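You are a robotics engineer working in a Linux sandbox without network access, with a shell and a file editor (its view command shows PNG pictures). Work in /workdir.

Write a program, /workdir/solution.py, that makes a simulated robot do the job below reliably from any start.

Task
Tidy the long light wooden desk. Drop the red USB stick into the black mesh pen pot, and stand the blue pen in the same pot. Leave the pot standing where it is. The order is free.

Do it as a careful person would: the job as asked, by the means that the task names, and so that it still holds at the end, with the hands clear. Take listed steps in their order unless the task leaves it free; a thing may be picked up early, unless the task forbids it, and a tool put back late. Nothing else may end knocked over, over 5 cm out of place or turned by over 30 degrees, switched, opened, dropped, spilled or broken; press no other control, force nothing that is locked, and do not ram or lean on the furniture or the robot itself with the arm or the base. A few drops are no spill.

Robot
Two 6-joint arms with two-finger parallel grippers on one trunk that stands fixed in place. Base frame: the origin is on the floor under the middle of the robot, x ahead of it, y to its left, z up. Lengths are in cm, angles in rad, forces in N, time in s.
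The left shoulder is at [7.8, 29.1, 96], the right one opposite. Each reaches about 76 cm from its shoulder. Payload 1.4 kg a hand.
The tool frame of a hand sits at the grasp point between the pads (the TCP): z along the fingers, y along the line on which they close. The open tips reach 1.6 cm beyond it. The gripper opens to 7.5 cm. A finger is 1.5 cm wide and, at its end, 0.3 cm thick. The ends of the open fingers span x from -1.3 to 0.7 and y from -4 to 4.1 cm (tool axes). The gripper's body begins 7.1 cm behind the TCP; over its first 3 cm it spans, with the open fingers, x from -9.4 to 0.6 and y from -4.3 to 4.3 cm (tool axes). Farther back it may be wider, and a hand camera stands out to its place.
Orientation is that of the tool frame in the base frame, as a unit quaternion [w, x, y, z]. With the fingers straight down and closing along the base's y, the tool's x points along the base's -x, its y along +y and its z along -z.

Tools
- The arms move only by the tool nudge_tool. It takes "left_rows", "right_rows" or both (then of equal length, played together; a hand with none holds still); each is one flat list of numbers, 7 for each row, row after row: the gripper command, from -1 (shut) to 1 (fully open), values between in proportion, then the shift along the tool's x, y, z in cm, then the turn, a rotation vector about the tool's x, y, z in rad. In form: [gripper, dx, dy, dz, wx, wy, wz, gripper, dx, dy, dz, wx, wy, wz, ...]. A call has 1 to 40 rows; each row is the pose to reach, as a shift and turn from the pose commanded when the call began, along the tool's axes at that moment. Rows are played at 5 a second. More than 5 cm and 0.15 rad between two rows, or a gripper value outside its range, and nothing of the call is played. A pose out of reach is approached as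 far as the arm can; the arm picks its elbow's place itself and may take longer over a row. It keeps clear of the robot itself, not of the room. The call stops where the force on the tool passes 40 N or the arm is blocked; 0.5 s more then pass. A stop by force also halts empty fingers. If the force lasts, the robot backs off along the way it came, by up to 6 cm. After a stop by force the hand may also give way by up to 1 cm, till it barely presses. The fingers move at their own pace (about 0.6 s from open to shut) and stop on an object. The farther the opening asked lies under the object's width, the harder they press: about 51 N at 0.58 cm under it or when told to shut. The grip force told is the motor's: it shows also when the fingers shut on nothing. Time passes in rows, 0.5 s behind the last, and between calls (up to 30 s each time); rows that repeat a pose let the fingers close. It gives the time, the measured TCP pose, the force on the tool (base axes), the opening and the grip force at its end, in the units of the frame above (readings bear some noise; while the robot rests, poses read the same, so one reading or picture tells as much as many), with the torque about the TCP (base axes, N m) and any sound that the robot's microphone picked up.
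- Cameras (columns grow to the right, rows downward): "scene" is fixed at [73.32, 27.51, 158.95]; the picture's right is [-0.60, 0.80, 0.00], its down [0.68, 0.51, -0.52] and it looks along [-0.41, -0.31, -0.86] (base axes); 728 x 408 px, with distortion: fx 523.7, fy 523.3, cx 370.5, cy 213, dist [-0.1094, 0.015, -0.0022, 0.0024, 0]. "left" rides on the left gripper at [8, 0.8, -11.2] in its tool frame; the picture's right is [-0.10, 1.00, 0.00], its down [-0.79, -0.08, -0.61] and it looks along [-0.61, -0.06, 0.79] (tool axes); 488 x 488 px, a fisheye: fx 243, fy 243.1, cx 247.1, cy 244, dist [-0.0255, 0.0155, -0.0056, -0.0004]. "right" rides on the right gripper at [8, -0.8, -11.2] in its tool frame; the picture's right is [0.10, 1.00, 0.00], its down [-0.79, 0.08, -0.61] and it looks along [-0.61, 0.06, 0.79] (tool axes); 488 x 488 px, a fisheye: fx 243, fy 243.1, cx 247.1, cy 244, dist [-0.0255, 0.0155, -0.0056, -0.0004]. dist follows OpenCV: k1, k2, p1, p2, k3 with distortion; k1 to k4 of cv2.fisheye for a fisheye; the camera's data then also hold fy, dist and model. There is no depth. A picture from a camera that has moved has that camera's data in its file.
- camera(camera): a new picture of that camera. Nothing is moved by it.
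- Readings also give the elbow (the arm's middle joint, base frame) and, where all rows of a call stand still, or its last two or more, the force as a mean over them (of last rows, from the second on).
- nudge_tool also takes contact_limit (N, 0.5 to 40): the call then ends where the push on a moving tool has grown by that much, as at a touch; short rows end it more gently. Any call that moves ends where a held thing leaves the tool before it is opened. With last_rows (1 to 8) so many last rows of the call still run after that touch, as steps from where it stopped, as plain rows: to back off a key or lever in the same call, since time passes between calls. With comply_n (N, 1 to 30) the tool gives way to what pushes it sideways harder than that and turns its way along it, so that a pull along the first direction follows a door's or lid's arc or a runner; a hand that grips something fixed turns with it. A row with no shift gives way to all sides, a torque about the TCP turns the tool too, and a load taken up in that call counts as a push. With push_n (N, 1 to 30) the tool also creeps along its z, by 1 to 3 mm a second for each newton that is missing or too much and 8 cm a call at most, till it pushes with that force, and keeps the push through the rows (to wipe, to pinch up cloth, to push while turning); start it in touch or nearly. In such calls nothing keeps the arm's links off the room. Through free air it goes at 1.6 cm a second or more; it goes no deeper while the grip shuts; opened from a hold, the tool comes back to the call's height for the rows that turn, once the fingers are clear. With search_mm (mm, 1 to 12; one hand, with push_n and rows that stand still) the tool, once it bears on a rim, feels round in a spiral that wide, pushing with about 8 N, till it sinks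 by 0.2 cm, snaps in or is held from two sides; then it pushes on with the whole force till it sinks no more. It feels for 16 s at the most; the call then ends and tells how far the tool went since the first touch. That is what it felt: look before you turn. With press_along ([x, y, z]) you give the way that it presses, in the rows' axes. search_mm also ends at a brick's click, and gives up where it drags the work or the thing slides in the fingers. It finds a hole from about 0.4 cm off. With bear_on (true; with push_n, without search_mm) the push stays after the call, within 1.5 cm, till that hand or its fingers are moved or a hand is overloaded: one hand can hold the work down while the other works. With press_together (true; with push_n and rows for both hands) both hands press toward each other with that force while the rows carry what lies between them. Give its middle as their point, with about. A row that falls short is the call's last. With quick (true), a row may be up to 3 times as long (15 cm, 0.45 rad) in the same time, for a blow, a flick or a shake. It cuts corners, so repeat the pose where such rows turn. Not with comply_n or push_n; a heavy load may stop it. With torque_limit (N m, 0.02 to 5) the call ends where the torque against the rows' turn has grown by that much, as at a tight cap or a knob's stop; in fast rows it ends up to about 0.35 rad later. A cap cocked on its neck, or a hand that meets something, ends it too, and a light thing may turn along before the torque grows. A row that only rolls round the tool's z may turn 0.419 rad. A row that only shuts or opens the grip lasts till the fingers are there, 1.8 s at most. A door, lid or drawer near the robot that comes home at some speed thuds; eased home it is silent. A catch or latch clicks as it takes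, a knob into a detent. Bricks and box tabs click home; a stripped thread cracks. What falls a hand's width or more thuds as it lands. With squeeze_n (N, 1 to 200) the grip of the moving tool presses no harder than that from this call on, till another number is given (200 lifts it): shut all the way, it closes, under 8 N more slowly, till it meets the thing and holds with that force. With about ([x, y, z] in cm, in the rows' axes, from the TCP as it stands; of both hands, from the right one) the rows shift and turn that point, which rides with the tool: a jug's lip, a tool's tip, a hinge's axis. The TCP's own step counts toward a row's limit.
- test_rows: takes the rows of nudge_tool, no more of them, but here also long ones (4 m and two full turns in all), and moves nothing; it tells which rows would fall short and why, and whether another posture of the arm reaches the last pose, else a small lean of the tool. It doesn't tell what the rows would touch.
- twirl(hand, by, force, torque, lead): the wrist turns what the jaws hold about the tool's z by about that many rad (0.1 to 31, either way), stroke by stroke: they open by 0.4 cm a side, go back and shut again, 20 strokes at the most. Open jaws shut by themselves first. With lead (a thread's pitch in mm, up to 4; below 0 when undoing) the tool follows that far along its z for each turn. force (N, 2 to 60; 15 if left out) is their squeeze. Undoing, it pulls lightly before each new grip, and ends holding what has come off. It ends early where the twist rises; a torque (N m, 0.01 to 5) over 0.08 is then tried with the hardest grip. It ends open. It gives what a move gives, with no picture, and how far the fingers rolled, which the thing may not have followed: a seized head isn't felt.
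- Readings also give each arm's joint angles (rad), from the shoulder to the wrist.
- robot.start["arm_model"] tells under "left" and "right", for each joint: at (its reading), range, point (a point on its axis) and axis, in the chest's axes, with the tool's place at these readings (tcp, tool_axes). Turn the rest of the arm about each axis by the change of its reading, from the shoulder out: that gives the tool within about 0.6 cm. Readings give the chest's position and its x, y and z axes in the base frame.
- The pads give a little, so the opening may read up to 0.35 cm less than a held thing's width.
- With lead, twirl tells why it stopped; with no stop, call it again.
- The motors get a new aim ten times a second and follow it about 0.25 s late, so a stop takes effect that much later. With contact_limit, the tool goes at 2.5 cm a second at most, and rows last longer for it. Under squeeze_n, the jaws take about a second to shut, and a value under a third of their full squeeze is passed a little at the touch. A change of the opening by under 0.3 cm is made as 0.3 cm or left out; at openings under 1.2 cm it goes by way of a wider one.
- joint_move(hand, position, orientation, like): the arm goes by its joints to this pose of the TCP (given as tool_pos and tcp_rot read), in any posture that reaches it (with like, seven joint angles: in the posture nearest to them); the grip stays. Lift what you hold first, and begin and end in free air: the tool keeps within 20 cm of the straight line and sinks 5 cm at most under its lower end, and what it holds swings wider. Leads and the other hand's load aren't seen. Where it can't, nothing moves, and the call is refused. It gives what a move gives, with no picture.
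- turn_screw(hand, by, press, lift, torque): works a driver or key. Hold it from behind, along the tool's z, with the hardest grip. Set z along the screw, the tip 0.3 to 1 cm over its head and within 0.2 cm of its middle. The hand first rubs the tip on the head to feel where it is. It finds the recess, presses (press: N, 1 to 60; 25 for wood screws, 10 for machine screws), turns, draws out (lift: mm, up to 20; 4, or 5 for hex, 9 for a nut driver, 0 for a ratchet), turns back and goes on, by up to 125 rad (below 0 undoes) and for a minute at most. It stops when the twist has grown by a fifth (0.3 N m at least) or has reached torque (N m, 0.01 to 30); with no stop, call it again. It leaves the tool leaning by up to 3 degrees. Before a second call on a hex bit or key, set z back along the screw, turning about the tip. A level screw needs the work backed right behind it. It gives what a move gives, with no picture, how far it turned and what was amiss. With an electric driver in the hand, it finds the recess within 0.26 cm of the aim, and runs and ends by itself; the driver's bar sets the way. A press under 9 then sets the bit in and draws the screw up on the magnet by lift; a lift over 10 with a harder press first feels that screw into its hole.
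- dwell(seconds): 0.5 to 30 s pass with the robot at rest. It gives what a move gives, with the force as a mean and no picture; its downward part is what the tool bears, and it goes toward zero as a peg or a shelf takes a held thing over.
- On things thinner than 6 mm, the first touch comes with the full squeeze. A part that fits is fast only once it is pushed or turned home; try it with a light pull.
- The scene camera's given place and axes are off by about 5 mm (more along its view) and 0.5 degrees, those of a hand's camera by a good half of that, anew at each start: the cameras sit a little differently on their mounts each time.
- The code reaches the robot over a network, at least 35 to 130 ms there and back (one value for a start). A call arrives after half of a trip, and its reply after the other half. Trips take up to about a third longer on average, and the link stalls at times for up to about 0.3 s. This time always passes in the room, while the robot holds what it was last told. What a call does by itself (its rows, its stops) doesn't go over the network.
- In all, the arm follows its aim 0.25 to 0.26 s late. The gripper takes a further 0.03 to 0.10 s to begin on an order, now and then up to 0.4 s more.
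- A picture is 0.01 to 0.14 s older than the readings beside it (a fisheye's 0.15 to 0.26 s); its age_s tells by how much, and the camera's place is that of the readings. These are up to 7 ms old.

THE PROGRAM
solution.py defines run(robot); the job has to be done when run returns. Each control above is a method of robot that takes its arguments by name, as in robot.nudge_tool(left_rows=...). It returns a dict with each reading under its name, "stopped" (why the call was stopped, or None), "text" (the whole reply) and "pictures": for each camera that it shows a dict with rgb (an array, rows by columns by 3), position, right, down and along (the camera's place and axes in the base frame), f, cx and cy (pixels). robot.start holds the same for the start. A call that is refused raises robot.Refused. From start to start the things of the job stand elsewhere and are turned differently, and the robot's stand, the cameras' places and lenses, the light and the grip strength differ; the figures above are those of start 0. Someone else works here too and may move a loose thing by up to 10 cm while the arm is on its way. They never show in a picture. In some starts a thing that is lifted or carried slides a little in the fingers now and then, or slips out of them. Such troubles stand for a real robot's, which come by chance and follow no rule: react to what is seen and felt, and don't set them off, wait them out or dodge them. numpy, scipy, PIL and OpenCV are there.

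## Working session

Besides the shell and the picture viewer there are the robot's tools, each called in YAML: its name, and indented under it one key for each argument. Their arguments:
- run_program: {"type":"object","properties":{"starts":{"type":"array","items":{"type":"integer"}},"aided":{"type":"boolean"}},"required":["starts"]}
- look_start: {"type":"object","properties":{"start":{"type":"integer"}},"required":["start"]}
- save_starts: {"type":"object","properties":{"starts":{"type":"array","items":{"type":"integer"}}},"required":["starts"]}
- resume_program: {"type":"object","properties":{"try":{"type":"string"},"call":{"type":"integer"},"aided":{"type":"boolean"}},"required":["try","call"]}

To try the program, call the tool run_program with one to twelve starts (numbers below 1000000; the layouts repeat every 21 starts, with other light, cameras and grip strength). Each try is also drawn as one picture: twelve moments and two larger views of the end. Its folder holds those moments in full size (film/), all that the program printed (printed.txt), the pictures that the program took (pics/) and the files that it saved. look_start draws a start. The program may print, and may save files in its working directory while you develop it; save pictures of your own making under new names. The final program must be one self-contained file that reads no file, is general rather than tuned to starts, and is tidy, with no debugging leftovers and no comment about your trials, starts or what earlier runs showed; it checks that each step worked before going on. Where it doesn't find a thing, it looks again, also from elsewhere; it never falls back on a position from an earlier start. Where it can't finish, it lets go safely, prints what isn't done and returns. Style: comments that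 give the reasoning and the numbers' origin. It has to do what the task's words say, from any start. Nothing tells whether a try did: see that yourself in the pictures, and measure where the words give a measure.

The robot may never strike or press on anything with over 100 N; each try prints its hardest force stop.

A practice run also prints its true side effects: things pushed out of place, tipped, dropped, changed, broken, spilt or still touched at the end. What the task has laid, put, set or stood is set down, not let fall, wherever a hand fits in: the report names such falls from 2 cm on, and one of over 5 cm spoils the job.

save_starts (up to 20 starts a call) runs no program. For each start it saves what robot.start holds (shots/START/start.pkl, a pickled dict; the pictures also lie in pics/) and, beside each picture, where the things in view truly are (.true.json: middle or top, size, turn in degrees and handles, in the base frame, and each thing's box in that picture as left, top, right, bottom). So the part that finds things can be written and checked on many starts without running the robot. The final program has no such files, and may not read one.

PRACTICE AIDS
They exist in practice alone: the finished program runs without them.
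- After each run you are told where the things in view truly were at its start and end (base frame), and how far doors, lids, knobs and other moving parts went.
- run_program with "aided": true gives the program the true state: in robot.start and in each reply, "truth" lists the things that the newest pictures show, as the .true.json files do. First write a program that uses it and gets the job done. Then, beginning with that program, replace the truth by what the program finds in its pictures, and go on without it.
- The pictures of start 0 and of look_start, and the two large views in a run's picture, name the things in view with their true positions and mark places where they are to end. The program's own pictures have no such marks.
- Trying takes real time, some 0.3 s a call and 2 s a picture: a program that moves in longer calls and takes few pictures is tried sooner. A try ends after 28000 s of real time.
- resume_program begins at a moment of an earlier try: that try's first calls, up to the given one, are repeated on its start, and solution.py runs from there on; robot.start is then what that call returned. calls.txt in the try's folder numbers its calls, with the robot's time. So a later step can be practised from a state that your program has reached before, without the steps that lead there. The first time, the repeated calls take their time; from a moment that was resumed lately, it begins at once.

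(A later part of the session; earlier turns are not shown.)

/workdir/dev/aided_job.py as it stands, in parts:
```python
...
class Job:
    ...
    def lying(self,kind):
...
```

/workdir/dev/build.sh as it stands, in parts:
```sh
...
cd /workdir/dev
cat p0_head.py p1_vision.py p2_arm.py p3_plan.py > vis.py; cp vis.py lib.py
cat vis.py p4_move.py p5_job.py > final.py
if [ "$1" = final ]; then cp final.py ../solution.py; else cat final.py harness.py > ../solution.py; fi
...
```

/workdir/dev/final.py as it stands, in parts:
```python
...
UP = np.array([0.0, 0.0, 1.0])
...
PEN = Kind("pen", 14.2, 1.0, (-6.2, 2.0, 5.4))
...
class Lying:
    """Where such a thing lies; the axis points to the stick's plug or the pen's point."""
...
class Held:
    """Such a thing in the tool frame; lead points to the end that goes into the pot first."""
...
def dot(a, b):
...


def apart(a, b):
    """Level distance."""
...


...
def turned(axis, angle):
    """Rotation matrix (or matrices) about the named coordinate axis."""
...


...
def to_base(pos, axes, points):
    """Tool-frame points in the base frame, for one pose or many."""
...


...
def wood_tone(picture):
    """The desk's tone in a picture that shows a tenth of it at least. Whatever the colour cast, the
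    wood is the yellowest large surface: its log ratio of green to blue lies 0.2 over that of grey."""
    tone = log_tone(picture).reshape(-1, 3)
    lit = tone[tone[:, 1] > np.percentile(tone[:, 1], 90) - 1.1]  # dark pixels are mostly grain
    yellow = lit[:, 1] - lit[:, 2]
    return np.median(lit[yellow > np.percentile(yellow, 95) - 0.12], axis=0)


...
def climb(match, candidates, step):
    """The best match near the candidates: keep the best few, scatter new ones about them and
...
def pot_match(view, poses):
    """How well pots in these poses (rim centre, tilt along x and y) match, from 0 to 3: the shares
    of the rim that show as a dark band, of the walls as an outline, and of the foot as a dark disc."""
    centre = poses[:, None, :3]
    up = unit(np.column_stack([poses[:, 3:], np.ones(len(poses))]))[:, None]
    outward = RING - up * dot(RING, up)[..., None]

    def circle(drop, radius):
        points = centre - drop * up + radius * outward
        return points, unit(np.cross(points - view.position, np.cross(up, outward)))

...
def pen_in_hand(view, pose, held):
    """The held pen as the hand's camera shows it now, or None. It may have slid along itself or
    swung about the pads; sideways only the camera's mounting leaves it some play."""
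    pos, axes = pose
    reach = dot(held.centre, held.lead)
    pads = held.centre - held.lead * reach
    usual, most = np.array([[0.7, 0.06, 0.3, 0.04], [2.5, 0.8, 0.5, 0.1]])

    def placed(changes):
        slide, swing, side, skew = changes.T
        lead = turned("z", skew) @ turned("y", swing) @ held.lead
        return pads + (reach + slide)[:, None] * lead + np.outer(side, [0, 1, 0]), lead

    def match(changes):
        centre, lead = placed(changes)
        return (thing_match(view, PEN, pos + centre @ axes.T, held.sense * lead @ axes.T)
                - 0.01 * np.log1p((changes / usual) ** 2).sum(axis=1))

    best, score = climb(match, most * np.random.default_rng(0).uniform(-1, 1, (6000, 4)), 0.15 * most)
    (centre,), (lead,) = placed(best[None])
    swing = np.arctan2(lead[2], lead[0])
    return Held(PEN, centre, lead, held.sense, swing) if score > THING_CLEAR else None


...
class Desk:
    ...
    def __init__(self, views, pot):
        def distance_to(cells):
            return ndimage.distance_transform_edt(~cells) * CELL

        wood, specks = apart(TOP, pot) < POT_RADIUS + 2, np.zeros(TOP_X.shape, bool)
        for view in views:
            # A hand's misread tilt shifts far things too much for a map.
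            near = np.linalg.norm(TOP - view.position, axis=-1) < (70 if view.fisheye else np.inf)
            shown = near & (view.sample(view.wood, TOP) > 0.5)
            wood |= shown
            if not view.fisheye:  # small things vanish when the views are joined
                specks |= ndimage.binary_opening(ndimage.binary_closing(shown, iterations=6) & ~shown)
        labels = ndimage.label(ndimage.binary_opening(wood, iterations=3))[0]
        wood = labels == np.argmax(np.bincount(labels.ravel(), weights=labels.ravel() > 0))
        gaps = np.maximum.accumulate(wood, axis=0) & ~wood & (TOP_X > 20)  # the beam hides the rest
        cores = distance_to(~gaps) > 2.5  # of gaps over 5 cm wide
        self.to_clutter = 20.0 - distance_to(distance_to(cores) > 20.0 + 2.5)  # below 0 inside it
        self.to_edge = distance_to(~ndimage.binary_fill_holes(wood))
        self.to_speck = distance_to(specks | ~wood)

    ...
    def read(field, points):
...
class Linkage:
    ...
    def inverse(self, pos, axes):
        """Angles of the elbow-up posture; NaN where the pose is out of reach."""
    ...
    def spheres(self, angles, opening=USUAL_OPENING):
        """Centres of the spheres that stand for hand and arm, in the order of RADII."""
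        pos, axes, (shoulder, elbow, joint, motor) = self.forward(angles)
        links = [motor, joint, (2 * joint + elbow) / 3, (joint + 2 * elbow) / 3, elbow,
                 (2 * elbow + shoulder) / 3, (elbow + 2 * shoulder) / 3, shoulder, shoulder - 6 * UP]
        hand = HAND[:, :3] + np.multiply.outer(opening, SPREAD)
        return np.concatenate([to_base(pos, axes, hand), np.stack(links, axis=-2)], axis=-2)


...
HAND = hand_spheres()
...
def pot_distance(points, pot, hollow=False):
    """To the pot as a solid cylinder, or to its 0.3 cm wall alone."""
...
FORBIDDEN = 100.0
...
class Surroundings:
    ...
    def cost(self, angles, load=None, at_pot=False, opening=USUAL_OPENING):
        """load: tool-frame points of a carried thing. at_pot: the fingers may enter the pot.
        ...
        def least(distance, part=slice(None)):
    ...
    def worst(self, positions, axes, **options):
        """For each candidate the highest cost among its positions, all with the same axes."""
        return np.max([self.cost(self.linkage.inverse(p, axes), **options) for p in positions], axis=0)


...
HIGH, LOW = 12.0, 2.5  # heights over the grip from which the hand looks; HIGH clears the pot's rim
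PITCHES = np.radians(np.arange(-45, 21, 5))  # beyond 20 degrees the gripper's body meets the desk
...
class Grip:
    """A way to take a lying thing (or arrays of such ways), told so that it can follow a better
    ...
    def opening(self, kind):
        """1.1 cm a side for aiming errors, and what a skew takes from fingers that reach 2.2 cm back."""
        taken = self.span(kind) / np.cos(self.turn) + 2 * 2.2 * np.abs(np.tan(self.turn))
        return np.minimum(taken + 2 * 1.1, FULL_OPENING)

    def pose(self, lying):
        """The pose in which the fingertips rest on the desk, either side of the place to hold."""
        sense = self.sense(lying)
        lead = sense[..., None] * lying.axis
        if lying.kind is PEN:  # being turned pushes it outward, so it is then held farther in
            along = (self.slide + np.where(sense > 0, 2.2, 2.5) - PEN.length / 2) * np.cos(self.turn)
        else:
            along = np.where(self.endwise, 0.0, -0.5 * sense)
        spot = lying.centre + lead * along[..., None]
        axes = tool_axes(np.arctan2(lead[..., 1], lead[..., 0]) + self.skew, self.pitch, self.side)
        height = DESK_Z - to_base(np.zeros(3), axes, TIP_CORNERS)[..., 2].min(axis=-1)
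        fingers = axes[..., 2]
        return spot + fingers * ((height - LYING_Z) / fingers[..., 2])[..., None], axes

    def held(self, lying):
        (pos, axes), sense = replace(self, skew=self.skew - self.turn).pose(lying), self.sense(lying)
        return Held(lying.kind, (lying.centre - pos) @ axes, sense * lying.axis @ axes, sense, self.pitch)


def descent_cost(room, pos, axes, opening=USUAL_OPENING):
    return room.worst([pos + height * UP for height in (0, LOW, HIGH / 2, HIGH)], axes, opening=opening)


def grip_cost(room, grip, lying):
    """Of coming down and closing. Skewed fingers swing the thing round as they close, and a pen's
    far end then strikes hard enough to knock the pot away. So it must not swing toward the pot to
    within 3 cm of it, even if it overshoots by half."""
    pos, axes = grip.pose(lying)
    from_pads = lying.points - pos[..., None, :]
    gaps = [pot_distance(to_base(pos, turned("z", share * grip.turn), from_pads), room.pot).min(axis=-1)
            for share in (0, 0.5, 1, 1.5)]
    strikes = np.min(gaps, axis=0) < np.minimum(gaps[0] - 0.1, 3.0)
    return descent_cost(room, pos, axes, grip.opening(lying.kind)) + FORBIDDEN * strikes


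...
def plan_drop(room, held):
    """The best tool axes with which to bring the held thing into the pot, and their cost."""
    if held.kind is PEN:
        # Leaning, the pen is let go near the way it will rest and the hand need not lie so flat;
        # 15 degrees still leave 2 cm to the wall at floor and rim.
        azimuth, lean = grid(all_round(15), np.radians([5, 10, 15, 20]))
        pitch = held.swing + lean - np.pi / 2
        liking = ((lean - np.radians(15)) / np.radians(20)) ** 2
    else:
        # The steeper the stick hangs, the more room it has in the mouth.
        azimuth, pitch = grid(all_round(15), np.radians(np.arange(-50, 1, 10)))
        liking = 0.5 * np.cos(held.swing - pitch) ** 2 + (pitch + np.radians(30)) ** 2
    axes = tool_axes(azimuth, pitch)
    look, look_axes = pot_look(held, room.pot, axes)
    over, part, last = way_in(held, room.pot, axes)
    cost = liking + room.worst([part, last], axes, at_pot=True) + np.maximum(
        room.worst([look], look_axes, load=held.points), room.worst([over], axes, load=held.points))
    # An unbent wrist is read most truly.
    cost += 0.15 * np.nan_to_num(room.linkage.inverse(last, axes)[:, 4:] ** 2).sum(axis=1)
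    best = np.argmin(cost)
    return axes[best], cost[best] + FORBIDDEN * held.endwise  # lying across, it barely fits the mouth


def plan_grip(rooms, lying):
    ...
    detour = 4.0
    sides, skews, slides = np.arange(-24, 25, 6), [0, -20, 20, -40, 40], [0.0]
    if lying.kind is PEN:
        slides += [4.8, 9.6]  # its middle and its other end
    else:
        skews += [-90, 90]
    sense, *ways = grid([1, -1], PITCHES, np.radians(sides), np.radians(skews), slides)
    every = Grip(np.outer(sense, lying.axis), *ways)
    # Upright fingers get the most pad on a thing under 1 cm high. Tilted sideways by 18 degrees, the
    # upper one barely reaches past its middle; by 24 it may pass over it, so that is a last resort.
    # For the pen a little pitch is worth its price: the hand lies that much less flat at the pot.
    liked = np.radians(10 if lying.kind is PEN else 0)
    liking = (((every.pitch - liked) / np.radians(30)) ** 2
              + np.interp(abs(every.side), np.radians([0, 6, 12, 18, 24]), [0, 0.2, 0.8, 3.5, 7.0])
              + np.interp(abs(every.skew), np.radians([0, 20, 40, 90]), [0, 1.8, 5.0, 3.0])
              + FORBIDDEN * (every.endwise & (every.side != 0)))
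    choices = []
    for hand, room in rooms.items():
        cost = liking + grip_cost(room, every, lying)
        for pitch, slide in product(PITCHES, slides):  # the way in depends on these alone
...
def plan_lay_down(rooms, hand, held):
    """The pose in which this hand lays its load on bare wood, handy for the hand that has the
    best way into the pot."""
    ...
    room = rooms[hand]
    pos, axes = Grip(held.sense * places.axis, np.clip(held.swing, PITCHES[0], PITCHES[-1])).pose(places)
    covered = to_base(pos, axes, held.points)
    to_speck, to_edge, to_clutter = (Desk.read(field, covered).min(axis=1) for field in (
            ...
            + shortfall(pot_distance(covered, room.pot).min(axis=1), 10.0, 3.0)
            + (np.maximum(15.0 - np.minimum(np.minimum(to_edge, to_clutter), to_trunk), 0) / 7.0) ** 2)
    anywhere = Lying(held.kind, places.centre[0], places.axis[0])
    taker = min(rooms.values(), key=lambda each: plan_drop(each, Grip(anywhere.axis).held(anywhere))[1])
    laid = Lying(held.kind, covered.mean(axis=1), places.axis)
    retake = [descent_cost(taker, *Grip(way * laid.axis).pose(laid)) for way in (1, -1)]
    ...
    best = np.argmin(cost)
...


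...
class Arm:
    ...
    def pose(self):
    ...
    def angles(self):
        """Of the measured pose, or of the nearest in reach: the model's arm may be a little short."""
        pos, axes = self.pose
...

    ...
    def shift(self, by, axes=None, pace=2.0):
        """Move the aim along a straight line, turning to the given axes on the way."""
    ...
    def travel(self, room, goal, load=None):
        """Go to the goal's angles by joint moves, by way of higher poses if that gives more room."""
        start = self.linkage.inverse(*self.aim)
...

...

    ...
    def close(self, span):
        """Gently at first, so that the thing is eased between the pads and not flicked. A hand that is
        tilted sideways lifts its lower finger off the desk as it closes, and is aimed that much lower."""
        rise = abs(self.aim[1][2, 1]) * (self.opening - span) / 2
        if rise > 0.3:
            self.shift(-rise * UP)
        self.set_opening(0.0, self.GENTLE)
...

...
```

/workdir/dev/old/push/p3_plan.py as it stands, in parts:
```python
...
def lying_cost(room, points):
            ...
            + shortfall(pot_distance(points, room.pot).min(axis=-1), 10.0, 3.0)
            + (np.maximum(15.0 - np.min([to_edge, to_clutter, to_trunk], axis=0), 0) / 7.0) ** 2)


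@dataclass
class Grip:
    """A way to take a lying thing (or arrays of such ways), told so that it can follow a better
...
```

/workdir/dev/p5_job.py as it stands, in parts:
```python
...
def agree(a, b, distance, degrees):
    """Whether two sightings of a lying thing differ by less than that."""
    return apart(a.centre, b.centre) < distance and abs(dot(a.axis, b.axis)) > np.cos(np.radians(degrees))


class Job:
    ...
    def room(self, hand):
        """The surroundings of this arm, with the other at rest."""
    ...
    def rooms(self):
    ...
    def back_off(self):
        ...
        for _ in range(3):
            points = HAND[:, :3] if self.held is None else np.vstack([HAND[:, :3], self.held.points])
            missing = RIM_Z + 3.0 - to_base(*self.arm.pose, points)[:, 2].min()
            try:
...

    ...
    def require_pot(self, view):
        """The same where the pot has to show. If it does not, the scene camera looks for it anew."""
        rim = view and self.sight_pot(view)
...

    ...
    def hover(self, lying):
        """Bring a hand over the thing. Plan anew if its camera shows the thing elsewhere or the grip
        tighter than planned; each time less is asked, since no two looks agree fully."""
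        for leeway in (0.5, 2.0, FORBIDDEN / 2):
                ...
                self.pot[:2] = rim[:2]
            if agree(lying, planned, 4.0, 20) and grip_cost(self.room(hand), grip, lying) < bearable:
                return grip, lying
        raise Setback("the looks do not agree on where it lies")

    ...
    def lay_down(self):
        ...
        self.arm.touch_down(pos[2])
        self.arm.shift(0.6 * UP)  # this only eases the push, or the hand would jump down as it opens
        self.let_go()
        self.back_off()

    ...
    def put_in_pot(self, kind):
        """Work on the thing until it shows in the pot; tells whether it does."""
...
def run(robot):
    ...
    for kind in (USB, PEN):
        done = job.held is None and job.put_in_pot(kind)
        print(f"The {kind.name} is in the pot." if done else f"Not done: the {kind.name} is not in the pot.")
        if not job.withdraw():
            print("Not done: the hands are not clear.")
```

```bash
cd /workdir/dev; python - <<'EOF'
def sub(f,*pairs):
    p=open(f).read()
    for a,b in pairs:
        assert p.count(a)==1,(f,a,p.count(a))
        p=p.replace(a,b)
    open(f,'w').write(p)

sub('p1_vision.py',
('''    """The desk's tone in a picture that shows a tenth of it at least. Whatever the colour cast, the
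    wood is the yellowest large surface: its log ratio of green to blue lies 0.2 over that of grey."""''',
'''    """The desk's tone, from a picture of which it fills a tenth at least. Whatever the colour cast,
    the wood is the yellowest large surface: its log ratio of green to blue is 0.2 over grey's."""'''),
('''    """How well pots in these poses (rim centre, tilt along x and y) match, from 0 to 3: the shares
    of the rim that show as a dark band, of the walls as an outline, and of the foot as a dark disc."""''',
'''    """How well pots in these poses (rim centre, tilt along x and y) match, from 0 to 3: the shares
    of the rim that show as a dark band, of the walls as an outline, of the foot as a dark disc."""'''),
('''    best, score = climb(match, most * np.random.default_rng(0).uniform(-1, 1, (6000, 4)), 0.15 * most)
''','''    guesses = most * np.random.default_rng(0).uniform(-1, 1, (6000, 4))
    best, score = climb(match, guesses, 0.15 * most)
'''),
('''                specks |= ndimage.binary_opening(ndimage.binary_closing(shown, iterations=6) & ~shown)
''','''                holes = ndimage.binary_closing(shown, iterations=6) & ~shown
                specks |= ndimage.binary_opening(holes)
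'''))

sub('p2_arm.py',
('''        links = [motor, joint, (2 * joint + elbow) / 3, (joint + 2 * elbow) / 3, elbow,
                 (2 * elbow + shoulder) / 3, (elbow + 2 * shoulder) / 3, shoulder, shoulder - 6 * UP]
''','''        links = [motor, *np.linspace(joint, elbow, 4)[:-1], *np.linspace(elbow, shoulder, 4),
                 shoulder - 6 * UP]
'''),
('''        return np.max([self.cost(self.linkage.inverse(p, axes), **options) for p in positions], axis=0)
''','''        costs = [self.cost(self.linkage.inverse(pos, axes), **options) for pos in positions]
        return np.max(costs, axis=0)
'''))

sub('p3_plan.py',
('''        """1.1 cm a side for aiming errors, and what a skew takes from fingers that reach 2.2 cm back."""''',
'''        """1.1 cm a side for aiming errors, and what a skew takes from fingers 2.2 cm deep."""'''),
('''            along = (self.slide + np.where(sense > 0, 2.2, 2.5) - PEN.length / 2) * np.cos(self.turn)
''','''            from_end = self.slide + np.where(sense > 0, 2.2, 2.5)
            along = (from_end - PEN.length / 2) * np.cos(self.turn)
'''),
('''        (pos, axes), sense = replace(self, skew=self.skew - self.turn).pose(lying), self.sense(lying)
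        return Held(lying.kind, (lying.centre - pos) @ axes, sense * lying.axis @ axes, sense, self.pitch)
''','''        """How the thing sits in the fingers once they have closed and turned it."""
        pos, axes = replace(self, skew=self.skew - self.turn).pose(lying)
        sense = self.sense(lying)
        centre, lead = (lying.centre - pos) @ axes, sense * lying.axis @ axes
        return Held(lying.kind, centre, lead, sense, self.pitch)
'''),
('''    return room.worst([pos + height * UP for height in (0, LOW, HIGH / 2, HIGH)], axes, opening=opening)
''','''    way_down = [pos + height * UP for height in (HIGH, HIGH / 2, LOW, 0)]
    return room.worst(way_down, axes, opening=opening)
'''),
('''    from_pads = lying.points - pos[..., None, :]
    gaps = [pot_distance(to_base(pos, turned("z", share * grip.turn), from_pads), room.pot).min(axis=-1)
            for share in (0, 0.5, 1, 1.5)]
    strikes = np.min(gaps, axis=0) < np.minimum(gaps[0] - 0.1, 3.0)
''','''    swung = [to_base(pos, turned("z", share * grip.turn), lying.points - pos[..., None, :])
             for share in (0, 0.5, 1, 1.5)]
    gaps = pot_distance(np.array(swung), room.pot).min(axis=-1)
    strikes = gaps.min(axis=0) < np.minimum(gaps[0] - 0.1, 3.0)
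'''),
('''    best = np.argmin(cost)
    return axes[best], cost[best] + FORBIDDEN * held.endwise  # lying across, it barely fits the mouth
''','''    cost += FORBIDDEN * held.endwise  # lying across, the stick barely fits the mouth
    return axes[np.argmin(cost)], cost.min()
'''),
('''    # Upright fingers get the most pad on a thing under 1 cm high. Tilted sideways by 18 degrees, the
    # upper one barely reaches past its middle; by 24 it may pass over it, so that is a last resort.
    # For the pen a little pitch is worth its price: the hand lies that much less flat at the pot.
''','''    # Upright fingers get the most pad on a thing under 1 cm high. Tilted sideways by 18 degrees,
    # the upper one barely reaches past its middle; by 24 it may pass over it, so that comes last.
    # For the pen a little pitch is worth its price: the hand lies that much less flat at the pot.
'''),
('''    pos, axes = Grip(held.sense * places.axis, np.clip(held.swing, PITCHES[0], PITCHES[-1])).pose(places)
''','''    pitch = np.clip(held.swing, PITCHES[0], PITCHES[-1])
    pos, axes = Grip(held.sense * places.axis, pitch).pose(places)
'''),
('''            + (np.maximum(15.0 - np.minimum(np.minimum(to_edge, to_clutter), to_trunk), 0) / 7.0) ** 2)
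    anywhere = Lying(held.kind, places.centre[0], places.axis[0])
    taker = min(rooms.values(), key=lambda each: plan_drop(each, Grip(anywhere.axis).held(anywhere))[1])
''','''            + (np.maximum(15.0 - np.min([to_edge, to_clutter, to_trunk], axis=0), 0) / 7.0) ** 2)
    anywhere = Lying(held.kind, places.centre[0], places.axis[0])
    well_held = Grip(anywhere.axis).held(anywhere)
    taker = min(rooms.values(), key=lambda each: plan_drop(each, well_held)[1])
'''))

sub('p4_move.py',
('''        """Of the measured pose, or of the nearest in reach: the model's arm may be a little short."""''',
'''        """Of the measured pose, or the nearest in reach: the model's arm may be a little short."""'''),
('''        """Go to the goal's angles by joint moves, by way of higher poses if that gives more room."""''',
'''        """Go to the goal's angles by joint moves, through higher poses if that gives more room."""'''),
('''        """Gently at first, so that the thing is eased between the pads and not flicked. A hand that is
        tilted sideways lifts its lower finger off the desk as it closes, and is aimed that much lower."""
        rise = abs(self.aim[1][2, 1]) * (self.opening - span) / 2
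        if rise > 0.3:
''','''        """Shut on a thing that wide: gently at first, so that it is not flicked. A hand that is
        tilted sideways would lift its lower finger off the desk, and is aimed that much lower."""
        rise = abs(self.aim[1][2, 1]) * (self.opening - span) / 2
        if rise > 0.3:  # the push with which it rests on the desk takes up less than that
'''))

sub('p5_job.py',
('''    return apart(a.centre, b.centre) < distance and abs(dot(a.axis, b.axis)) > np.cos(np.radians(degrees))
''','''    parallel = abs(dot(a.axis, b.axis)) > np.cos(np.radians(degrees))
    return parallel and apart(a.centre, b.centre) < distance
'''),
('''            points = HAND[:, :3] if self.held is None else np.vstack([HAND[:, :3], self.held.points])
''','''            points = np.vstack([HAND[:, :3], self.held.points]) if self.held else HAND[:, :3]
'''),
('''        """The same where the pot has to show. If it does not, the scene camera looks for it anew."""''',
'''        """The same where the pot has to show. If it does not, the scene camera seeks it anew."""'''),
('''        """Bring a hand over the thing. Plan anew if its camera shows the thing elsewhere or the grip
        tighter than planned; each time less is asked, since no two looks agree fully."""''',
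'''        """Bring a hand over the thing. Plan anew if its camera shows the thing elsewhere or the
        grip tighter than planned; each time less is asked, since no two looks agree fully."""'''),
('''            if agree(lying, planned, 4.0, 20) and grip_cost(self.room(hand), grip, lying) < bearable:
''','''            roomy = grip_cost(self.room(hand), grip, lying) < bearable
            if roomy and agree(lying, planned, 4.0, 20):
'''),
('''        self.arm.shift(0.6 * UP)  # this only eases the push, or the hand would jump down as it opens
''','''        self.arm.shift(0.6 * UP)  # eases the push, or the hand would jump down as it opens
'''),
('''        done = job.held is None and job.put_in_pot(kind)
        print(f"The {kind.name} is in the pot." if done else f"Not done: the {kind.name} is not in the pot.")
''','''        if job.held is None and job.put_in_pot(kind):
            print(f"The {kind.name} is in the pot.")
        else:
            print(f"Not done: the {kind.name} is not in the pot.")
'''))
sub('p4_move.py',('''# the push with which it rests on the desk takes up less than that''','''# a smaller one is taken up by the push with which it rests on the desk'''))
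EOF
cp final.py /tmp/prev_final.py; python t_plan.py > /tmp/plan_before.txt; ./build.sh; python t_plan.py > /tmp/plan_after.txt; diff /tmp/plan_before.txt /tmp/plan_after.txt && echo same plans; awk 'length>100{print FILENAME":"FNR": "$0}' p*.py; wc -l final.py; cat /tmp/plan_after.txt | cut -c1-200
```

```text
same plans
1283 final.py
0 pot [55.  8.] r s-1 p5 sd0 sk0 sl0.0 c0.00 (drop 0.28 tilt 40) lay [36.  8.] | l s-1 p-5 sd-6 sk0 sl0.0 c0.05 (drop 0.00 tilt 80) lay [36. 28.] looks [0. 0. 0. 0. 0. 0.]
1 pot [ 38. -10.] r s-1 p-25 sd0 sk0 sl0.0 c0.02 (drop 0.50 tilt 30) lay [40.  8.] | r s-1 p15 sd12 sk20 sl0.0 c0.10 (drop 0.00 tilt 60) lay [36. 16.] looks [0. 0. 0. 0. 0. 0.]
2 pot [42. -2.] r s-1 p-25 sd0 sk0 sl0.0 c0.17 (drop 0.50 tilt 30) lay [44. 12.] | l s1 p10 sd0 sk0 sl0.0 c0.02 (drop 0.00 tilt 65) lay [36. 28.] looks [0. 0. 0. 0. 0. 0.]
3 pot [39. -7.] r s-1 p0 sd-12 sk0 sl0.0 c0.86 (drop 0.33 tilt 40) lay [44.  4.] | l s-1 p15 sd0 sk0 sl0.0 c0.00 (drop 0.00 tilt 60) lay [36. 24.] looks [0. 0. 0. 0. 0. 0.]
4 pot [61. -3.] r s1 p5 sd0 sk0 sl0.0 c0.02 (drop 0.29 tilt 50) lay [32.  8.] | l s-1 p0 sd0 sk0 sl0.0 c0.05 (drop 0.11 tilt 80) lay [28.  4.] looks [0. 0. 0. 0. 0. 0.]
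5 pot [ 38. -11.] r s-1 p0 sd6 sk0 sl0.0 c0.67 (drop 0.32 tilt 40) lay [36.  4.] | l s1 p10 sd6 sk0 sl0.0 c0.19 (drop 0.00 tilt 65) lay [32. 12.] looks [0. 0. 0. 0. 0. 0.]
6 pot [ 46. -16.] r s1 p-25 sd0 sk0 sl0.0 c0.05 (drop 0.50 tilt 30) lay [36.  4.] | r s-1 p5 sd6 sk0 sl0.0 c0.04 (drop 0.00 tilt 70) lay [36.  8.] looks [0. 0. 0. 0. 0. 0.]
7 pot [42. -0.] r s-1 p-5 sd0 sk0 sl0.0 c0.00 (drop 0.37 tilt 40) lay [32.  8.] | l s-1 p10 sd0 sk0 sl0.0 c0.00 (drop 0.00 tilt 65) lay [32. 20.] looks [0. 0. 0. 0. 0. 0.]
8 pot [52. -4.] r s-1 p-10 sd0 sk0 sl0.0 c0.00 (drop 0.42 tilt 50) lay [36.  8.] | l s1 p10 sd0 sk0 sl0.0 c0.00 (drop 0.00 tilt 65) lay [32.  8.] looks [0. 0. 0. 0. 0. 0.]
9 pot [50. -9.] r s-1 p10 sd0 sk0 sl0.0 c0.08 (drop 0.24 tilt 40) lay [32.  4.] | l s-1 p0 sd0 sk0 sl0.0 c0.00 (drop 0.00 tilt 75) lay [32. 12.] looks [0. 0. 0. 0. 0. 0.]
10 pot [57.  4.] r s-1 p-15 sd-6 sk0 sl0.0 c0.00 (drop 0.80 tilt 50) lay [40. 12.] | r s-1 p10 sd0 sk0 sl0.0 c0.00 (drop 1.14 tilt 75) lay [40. 12.] looks [0. 0. 0. 0. 0. 0.]
11 pot [45. -1.] r s1 p10 sd12 sk0 sl0.0 c0.48 (drop 0.24 tilt 40) lay [36. 16.] | l s1 p10 sd0 sk0 sl0.0 c0.00 (drop 0.00 tilt 65) lay [36. 24.] looks [0. 0. 0. 0. 0. 0.]
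12 pot [53. -1.] r s-1 p-15 sd-6 sk0 sl0.0 c0.30 (drop 0.47 tilt 30) lay [ 56. -20.] | l s-1 p20 sd6 sk-20 sl0.0 c0.54 (drop 0.00 tilt 55) lay [60. 32.] looks [0. 0. 0. 0. 0. 0.]
13 pot [38.  5.] r s-1 p15 sd0 sk0 sl0.0 c0.07 (drop 0.20 tilt 40) lay [ 48. -12.] | l s-1 p10 sd6 sk0 sl0.0 c0.71 (drop 0.01 tilt 65) lay [52. -0.] looks [0. 0. 0. 0. 0. 0.]
14 pot [32. -3.] l s1 p5 sd6 sk0 sl0.0 c0.00 (drop 0.28 tilt 40) lay [36. 24.] | l s-1 p10 sd0 sk0 sl0.0 c0.00 (drop 0.01 tilt 65) lay [40. 20.] looks [0. 0. 0. 0. 0. 0.]
15 pot [41. -6.] r s-1 p-20 sd0 sk0 sl0.0 c0.13 (drop 0.49 tilt 30) lay [40.  8.] | l s-1 p10 sd0 sk0 sl0.0 c0.00 (drop 0.00 tilt 65) lay [36. 20.] looks [0. 0. 0. 0. 0. 0.]
16 pot [35.  6.] r s-1 p-15 sd0 sk0 sl0.0 c0.16 (drop 0.47 tilt 30) lay [48. -0.] | l s1 p5 sd-12 sk0 sl0.0 c0.83 (drop 0.04 tilt 70) lay [40. 20.] looks [0. 0. 0. 0. 0. 0.]
17 pot [40. -2.] r s1 p5 sd0 sk0 sl0.0 c0.00 (drop 0.28 tilt 40) lay [28. 16.] | l s1 p10 sd0 sk0 sl0.0 c0.00 (drop 0.00 tilt 65) lay [32. 24.] looks [0. 0. 0. 0. 0. 0.]
18 pot [ 32. -14.] r s1 p5 sd0 sk0 sl0.0 c0.00 (drop 0.34 tilt 40) lay [40.  0.] | l s-1 p10 sd0 sk0 sl0.0 c0.00 (drop 0.00 tilt 65) lay [44. 16.] looks [0. 0. 0. 0. 0. 0.]
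19 pot [ 45. -10.] r s1 p0 sd-12 sk0 sl0.0 c0.02 (drop 0.32 tilt 40) lay [32. 12.] | l s-1 p10 sd0 sk0 sl0.0 c0.17 (drop 0.00 tilt 65) lay [36. 16.] looks [0. 0. 0. 0. 0. 0.]
20 pot [47.  4.] r s1 p5 sd6 sk0 sl0.0 c0.00 (drop 0.28 tilt 40) lay [32. 12.] | l s-1 p10 sd0 sk0 sl0.0 c0.00 (drop 0.00 tilt 65) lay [40. 16.] looks [0. 0. 0. 0. 0. 0.]
```

```bash
cd /workdir/dev && cat build.sh && ./build.sh final && wc -l /workdir/solution.py && diff /workdir/solution.py final.py && echo same && python3 -m py_compile /workdir/solution.py && sed -n 1,330p /workdir/solution.py
```

```text
#!/bin/sh
cd /workdir/dev
cat p0_head.py p1_vision.py p2_arm.py p3_plan.py > vis.py; cp vis.py lib.py
cat vis.py p4_move.py p5_job.py > final.py
if [ "$1" = final ]; then cp final.py ../solution.py; else cat final.py harness.py > ../solution.py; fi
python -m pyflakes final.py 2>/dev/null; python -c "import final"
1283 /workdir/solution.py
same
"""Put the red USB stick into the mesh pen pot and stand the blue pen in it.

Both things are handled alike: find them in the pictures, plan a grip and a way into the pot
that the arm can reach with room to spare, steer the last centimetres by the hand's own camera,
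and look afterwards whether it worked. The stick goes first, so that no pen juts out of the pot
while a hand works over it. Units: cm and rad, base frame, unless said otherwise.
"""
from dataclasses import dataclass, replace
from itertools import chain, product

import cv2
import numpy as np
from scipy import ndimage
from scipy.spatial.transform import Rotation

UP = np.array([0.0, 0.0, 1.0])
HANDS = ("left", "right")
CAMERAS = ("scene", *HANDS)
FULL_OPENING, USUAL_OPENING = 7.5, 3.0

# Sizes of the furniture and the things. Where they stand is found anew in the pictures.
DESK_Z = 70.0
LYING_Z = DESK_Z + 0.5  # the middle of the stick or the pen on the desk
POT_RADIUS, POT_HEIGHT, POT_DEPTH = 4.0, 9.8, 9.4
RIM_Z = DESK_Z + POT_HEIGHT


@dataclass(frozen=True)
class Kind:
    """A long thing that lies flat on the desk."""
    name: str
    length: float
    width: float
    marks: tuple  # from the middle: where its colour begins and ends, and its plug or grip ends


USB = Kind("USB stick", 5.8, 1.8, (-2.9, 1.6, 2.9))
PEN = Kind("pen", 14.2, 1.0, (-6.2, 2.0, 5.4))


@dataclass
class Lying:
    """Where such a thing lies; the axis points to the stick's plug or the pen's point."""
    kind: Kind
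    centre: np.ndarray
    axis: np.ndarray

    @property
    def points(self):
        return self.centre + np.outer(np.linspace(-0.5, 0.5, 15) * self.kind.length, self.axis)


@dataclass
class Held:
    """Such a thing in the tool frame; lead points to the end that goes into the pot first."""
    kind: Kind
    centre: np.ndarray
    lead: np.ndarray
    sense: int  # +1 if that end is the plug or the point, else -1
    swing: float  # its angle between the pads, from the tool's x toward z

    @property
    def end(self):
        return self.centre + self.lead * self.kind.length / 2

    @property
    def points(self):
        return self.centre + np.outer(np.linspace(-0.5, 0.5, 7) * self.kind.length, self.lead)

    @property
    def endwise(self):
        """Whether it is held by its two ends."""
        return abs(self.lead[1]) > 0.7


class Setback(Exception):
    """A step did not work; the job can go on from a fresh look."""


def unit(v):
    return v / np.maximum(np.linalg.norm(v, axis=-1, keepdims=True), 1e-9)


def dot(a, b):
    return np.sum(a * b, axis=-1)


def apart(a, b):
    """Level distance."""
    return np.linalg.norm((a - b)[..., :2], axis=-1)


def heading(angle):
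    """Level unit vector(s) at that angle from the base's x."""
    return np.stack([np.cos(angle), np.sin(angle), np.zeros_like(angle)], axis=-1)


def turned(axis, angle):
    """Rotation matrix (or matrices) about the named coordinate axis."""
    angle = np.asarray(angle, float)
    return Rotation.from_euler(axis, angle.reshape(-1, 1)).as_matrix().reshape(*angle.shape, 3, 3)


def tool_axes(azimuth, pitch, side=0.0):
    """Fingers down with the tool's x along the azimuth, then swung toward that x by pitch and
    about the azimuth's line by side. A positive pitch raises the camera and lowers the body."""
    return turned("z", azimuth) @ turned("x", np.pi + np.asarray(side)) @ turned("y", pitch)


def to_base(pos, axes, points):
    """Tool-frame points in the base frame, for one pose or many."""
    return pos[..., None, :] + points @ np.swapaxes(axes, -1, -2)


def grid(*values):
    """All combinations of the values, as one flat array for each."""
    return [g.ravel() for g in np.meshgrid(*values, indexing="ij")]


def all_round(step):
    """Angles round the circle, step degrees apart."""
    return np.radians(np.arange(0, 360, step))


# ------------------------------------------------------------------ seeing

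CELL = 0.3  # of the desk's map, which covers all that the arms reach
TOP_X, TOP_Y = np.meshgrid(np.arange(0, 100, CELL), np.arange(-70, 70, CELL), indexing="ij")
TOP = np.stack([TOP_X, TOP_Y, np.full_like(TOP_X, LYING_Z)], axis=-1)
RING = heading(all_round(9))


def ramp(value, low, high):
    return np.clip((value - low) / (high - low), 0, 1)


def log_tone(picture):
    return np.log(cv2.GaussianBlur(np.float32(picture["rgb"]), (0, 0), 0.8) + 5)


def wood_tone(picture):
    """The desk's tone, from a picture of which it fills a tenth at least. Whatever the colour cast,
    the wood is the yellowest large surface: its log ratio of green to blue is 0.2 over grey's."""
    tone = log_tone(picture).reshape(-1, 3)
    lit = tone[tone[:, 1] > np.percentile(tone[:, 1], 90) - 1.1]  # dark pixels are mostly grain
    yellow = lit[:, 1] - lit[:, 2]
    return np.median(lit[yellow > np.percentile(yellow, 95) - 0.12], axis=0)


class View:
    """A picture with its camera. Colours are taken as log ratios to the desk's wood, which
    removes the camera's own brightness and colour cast."""

    def __init__(self, picture, wood):
        self.position = np.array(picture["position"], float)
        self.axes = np.column_stack([picture[name] for name in ("right", "down", "along")])
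        self.focal = np.array([picture["f"], picture["fy"]])
        self.middle = np.array([picture["cx"], picture["cy"]])
        self.dist, self.fisheye = picture["dist"], picture["model"] == "fisheye"
        tone = log_tone(picture) - wood
        r, g, b = np.moveaxis(tone, -1, 0)
        surely_wood = (abs(r - b) < 0.1) & (abs(r - g) < 0.07) & (g > -0.7)
        if surely_wood.any():  # the exposure changes from picture to picture
            r, g, b = np.moveaxis(tone - np.median(tone[surely_wood], axis=0), -1, 0)
        self.light = (r + g + b) / 3
        self.wood = np.float32((abs(r - b) < 0.16) & (abs(r - g) < 0.1) & (self.light > -0.7))
        # Red is about 0.9 redder than wood, blue 1.0 bluer. Both are dark in the other channels,
        # which tells them from the pink box and the bluish floor.
        self.colour = {USB: ramp(r - g, 0.25, 0.65) * ramp(-g, 0.1, 0.4),
                       PEN: ramp(b - r, 0.35, 0.8) * ramp(-r, 0.15, 0.5)}
        # The pen's grip is black; the plug mirrors the room and is only known to differ from wood.
        nearby = cv2.GaussianBlur(self.light * self.wood, (0, 0), 12) / (
            cv2.GaussianBlur(self.wood, (0, 0), 12) + 1e-3)
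        odd = np.maximum(ramp(abs(self.light - nearby), 0.15, 0.5), ramp(abs(b - r), 0.1, 0.3))
        self.tail = {USB: odd * (1 - self.colour[USB]),
                     PEN: ramp(-self.light, 0.3, 0.7) * (1 - self.colour[PEN])}

    def project(self, points):
        """Pixels (column, row) of these points; -1 for those outside the lens's field."""
        x, y, z = np.moveaxis((points - self.position) @ self.axes, -1, 0)
        off_axis = np.hypot(x, y) + 1e-9
        angle = np.arctan2(off_axis, z)
        k = self.dist
        if self.fisheye:
            gain = angle * np.polyval([k[3], k[2], k[1], k[0], 1], angle ** 2) / off_axis
            u, v = x * gain, y * gain
        else:
            x, y = x / np.maximum(z, 1), y / np.maximum(z, 1)
            square = x * x + y * y
            gain = np.polyval([k[4], k[1], k[0], 1], square)
            u = x * gain + 2 * k[2] * x * y + k[3] * (square + 2 * x * x)
            v = y * gain + 2 * k[3] * x * y + k[2] * (square + 2 * y * y)
        pixels = np.stack([u, v], axis=-1) * self.focal + self.middle
        return np.where(angle[..., None] < (1.12 if self.fisheye else 0.8), pixels, -1.0)

    def sample(self, image, points, outside=0.0):
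        """The image's values where these points show."""
        column, row = np.moveaxis(self.project(points), -1, 0)
        return ndimage.map_coordinates(image, [row, column], order=1, cval=outside)


def climb(match, candidates, step):
    """The best match near the candidates: keep the best few, scatter new ones about them and
    narrow the scatter. Returns its parameters and its score."""
    noise = np.random.default_rng(0)
    for narrowing in 0.75 ** np.arange(10):
        best = candidates[np.argsort(-match(candidates))[:25]]
        near = np.repeat(best, 16, axis=0)
        candidates = np.vstack([best, near + narrowing * step * noise.normal(size=near.shape)])
    scores = match(candidates)
    return candidates[np.argmax(scores)], scores.max()


def pot_match(view, poses):
    """How well pots in these poses (rim centre, tilt along x and y) match, from 0 to 3: the shares
    of the rim that show as a dark band, of the walls as an outline, of the foot as a dark disc."""
    centre = poses[:, None, :3]
    up = unit(np.column_stack([poses[:, 3:], np.ones(len(poses))]))[:, None]
    outward = RING - up * dot(RING, up)[..., None]

    def circle(drop, radius):
        points = centre - drop * up + radius * outward
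        return points, unit(np.cross(points - view.position, np.cross(up, outward)))

    def light(points, across, *offsets):
        return [view.sample(view.light, points + d * across, np.nan) for d in offsets]

    def share(contrast, full):
        return np.nan_to_num(np.tanh(np.maximum(contrast, 0) / full)).mean(axis=1)

    inner, band, outer = light(*circle(0.35, POT_RADIUS - 0.1), -0.65, 0, 0.65)  # it is 0.7 cm high
    rim = share(np.minimum(inner, outer) - band, 0.4)

    sight = centre - view.position
    sight -= up * dot(sight, up)[..., None]
    sine = np.minimum(POT_RADIUS / np.linalg.norm(sight, axis=-1, keepdims=True), 1)
    sides = np.repeat([-1, 1], 12)[:, None] * np.cross(up, unit(sight))
    grazed = np.sqrt(1 - sine ** 2) * sides - sine * unit(sight)
    drops = np.tile(np.linspace(0.3, 8.5, 12), 2)[:, None]
    inner, outer = light(centre - drops * up + (POT_RADIUS - 0.1) * grazed, grazed, -0.2, 0.3)
    walls = share(outer - inner, 0.4)

    edge, across = circle(POT_HEIGHT - 0.25, POT_RADIUS)
    inner, outer = light(edge, across, -0.4, 0.4)
    foot = share((outer - inner) * ramp(-inner, 0.4, 0.7), 0.45)
    on_desk = ramp(view.sample(view.wood, edge + 1.5 * across).mean(axis=1), 0, 0.15)
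    return rim + walls + foot * on_desk


POT_SEEN = 1.5  # half of the full match; other dark things imitate one of its three parts at most


def find_pot(view):
    """The rim's centre, searched for all over the desk, or None."""
    x, y = grid(np.arange(10, 85.0), np.arange(-55, 55.0))
    poses = np.column_stack([x, y, np.tile([RIM_Z, 0, 0], (len(x), 1))])
    best, score = climb(lambda p: pot_match(view, p), poses, np.array([0.5, 0.5, 0, 0, 0]))
    return best[:3] if score > POT_SEEN else None


def fit_pot(view, guess, spread=5.0, least=POT_SEEN):
    """The rim's centre as a hand's camera shows it near the guess, or None. The hand's readings
    are off by some degrees, so height and tilt are fitted too, held lightly to the guess. The
    usual spread also finds a pot that has been moved by 10 cm."""
    scale = np.array([spread, spread, min(spread, 1.5), 0.06, 0.06])
    start = np.array([*guess, 0, 0])

    def match(poses):
        return pot_match(view, poses) - 0.01 * np.sum(((poses - start) / scale) ** 2, axis=1)

    poses = start + scale * np.random.default_rng(0).normal(size=(12000, 5))
    best, score = climb(match, poses, np.array([0.5, 0.5, 0.5, 0.04, 0.04]))
    return best[:3] if score > least else None


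def thing_match(view, kind, centres, axes):
    """Up to 1, how well sticks or pens in these places match: their colour on the body and not
    round it, then the plug or grip, which also tells which way they point."""
    def mean(image, begin, end, *offsets):
        along = np.linspace(begin, end, int(3 * (end - begin)) + 3)[:, None]
        points = centres[:, None] + along * axes[:, None]
        across = unit(np.cross(axes[:, None], points - view.position))
        return np.mean([view.sample(image, points + side * d * across).mean(axis=1)
                        for d in offsets for side in (-1, 1)], axis=0)

    begin, end, tail_end = kind.marks
    colour, tail, half = view.colour[kind], view.tail[kind], kind.width / 2
    body = (mean(colour, begin, end, 0.2 * half, 0.7 * half)
            - 0.7 * mean(colour, begin, end, half + 0.2, half + 0.8)
            - 0.35 * (mean(colour, begin - 1.5, begin, 0.2) + mean(colour, end, end + 1.5, 0.2)))
    ending = mean(tail, tail_end - 1.2, tail_end, 0.25) - mean(tail, tail_end, tail_end + 1.2, 0.3)
    return 0.8 * body + 0.2 * ending


# The least match that counts. Blur or the pot's mesh thin the colour of a thing to about half.
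THING_CLEAR, THING_FAINT = 0.45, 0.3


def find_lying(view, kind):
    """The thing lying flat on the desk, or None. The search starts from the narrow patches of its
    colour that have some wood round them, in the picture laid flat."""
    narrow = ndimage.white_tophat(view.sample(view.colour[kind], TOP), 11) > 0.4  # under 3.3 cm
    on_desk = ndimage.uniform_filter(view.sample(view.wood, TOP), 33) > 0.15  # within 5 cm
    seeds = TOP[narrow & on_desk]
    if not len(seeds):
        return None
    seeds = seeds[::len(seeds) // 150 + 1]
    index, angle = grid(np.arange(len(seeds)), all_round(10))

    def placed(poses):
        axes = heading(poses[..., 3])
        return poses[..., :3] - axes * np.mean(kind.marks[:2]), axes

    best, score = climb(lambda poses: thing_match(view, kind, *placed(poses)),
                        np.column_stack([seeds[index], angle]), np.array([0.5, 0.5, 0, 0.1]))
    close = np.linalg.norm(best[:3] - view.position) < 45
    return Lying(kind, *placed(best)) if score > (THING_CLEAR if close else THING_FAINT) else None


def pen_in_hand(view, pose, held):
    """The held pen as the hand's camera shows it now, or None. It may have slid along itself or
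    swung about the pads; sideways only the camera's mounting leaves it some play."""
    pos, axes = pose
    reach = dot(held.centre, held.lead)
    pads = held.centre - held.lead * reach
    usual, most = np.array([[0.7, 0.06, 0.3, 0.04], [2.5, 0.8, 0.5, 0.1]])

    def placed(changes):
        slide, swing, side, skew = changes.T
        lead = turned("z", skew) @ turned("y", swing) @ held.lead
```

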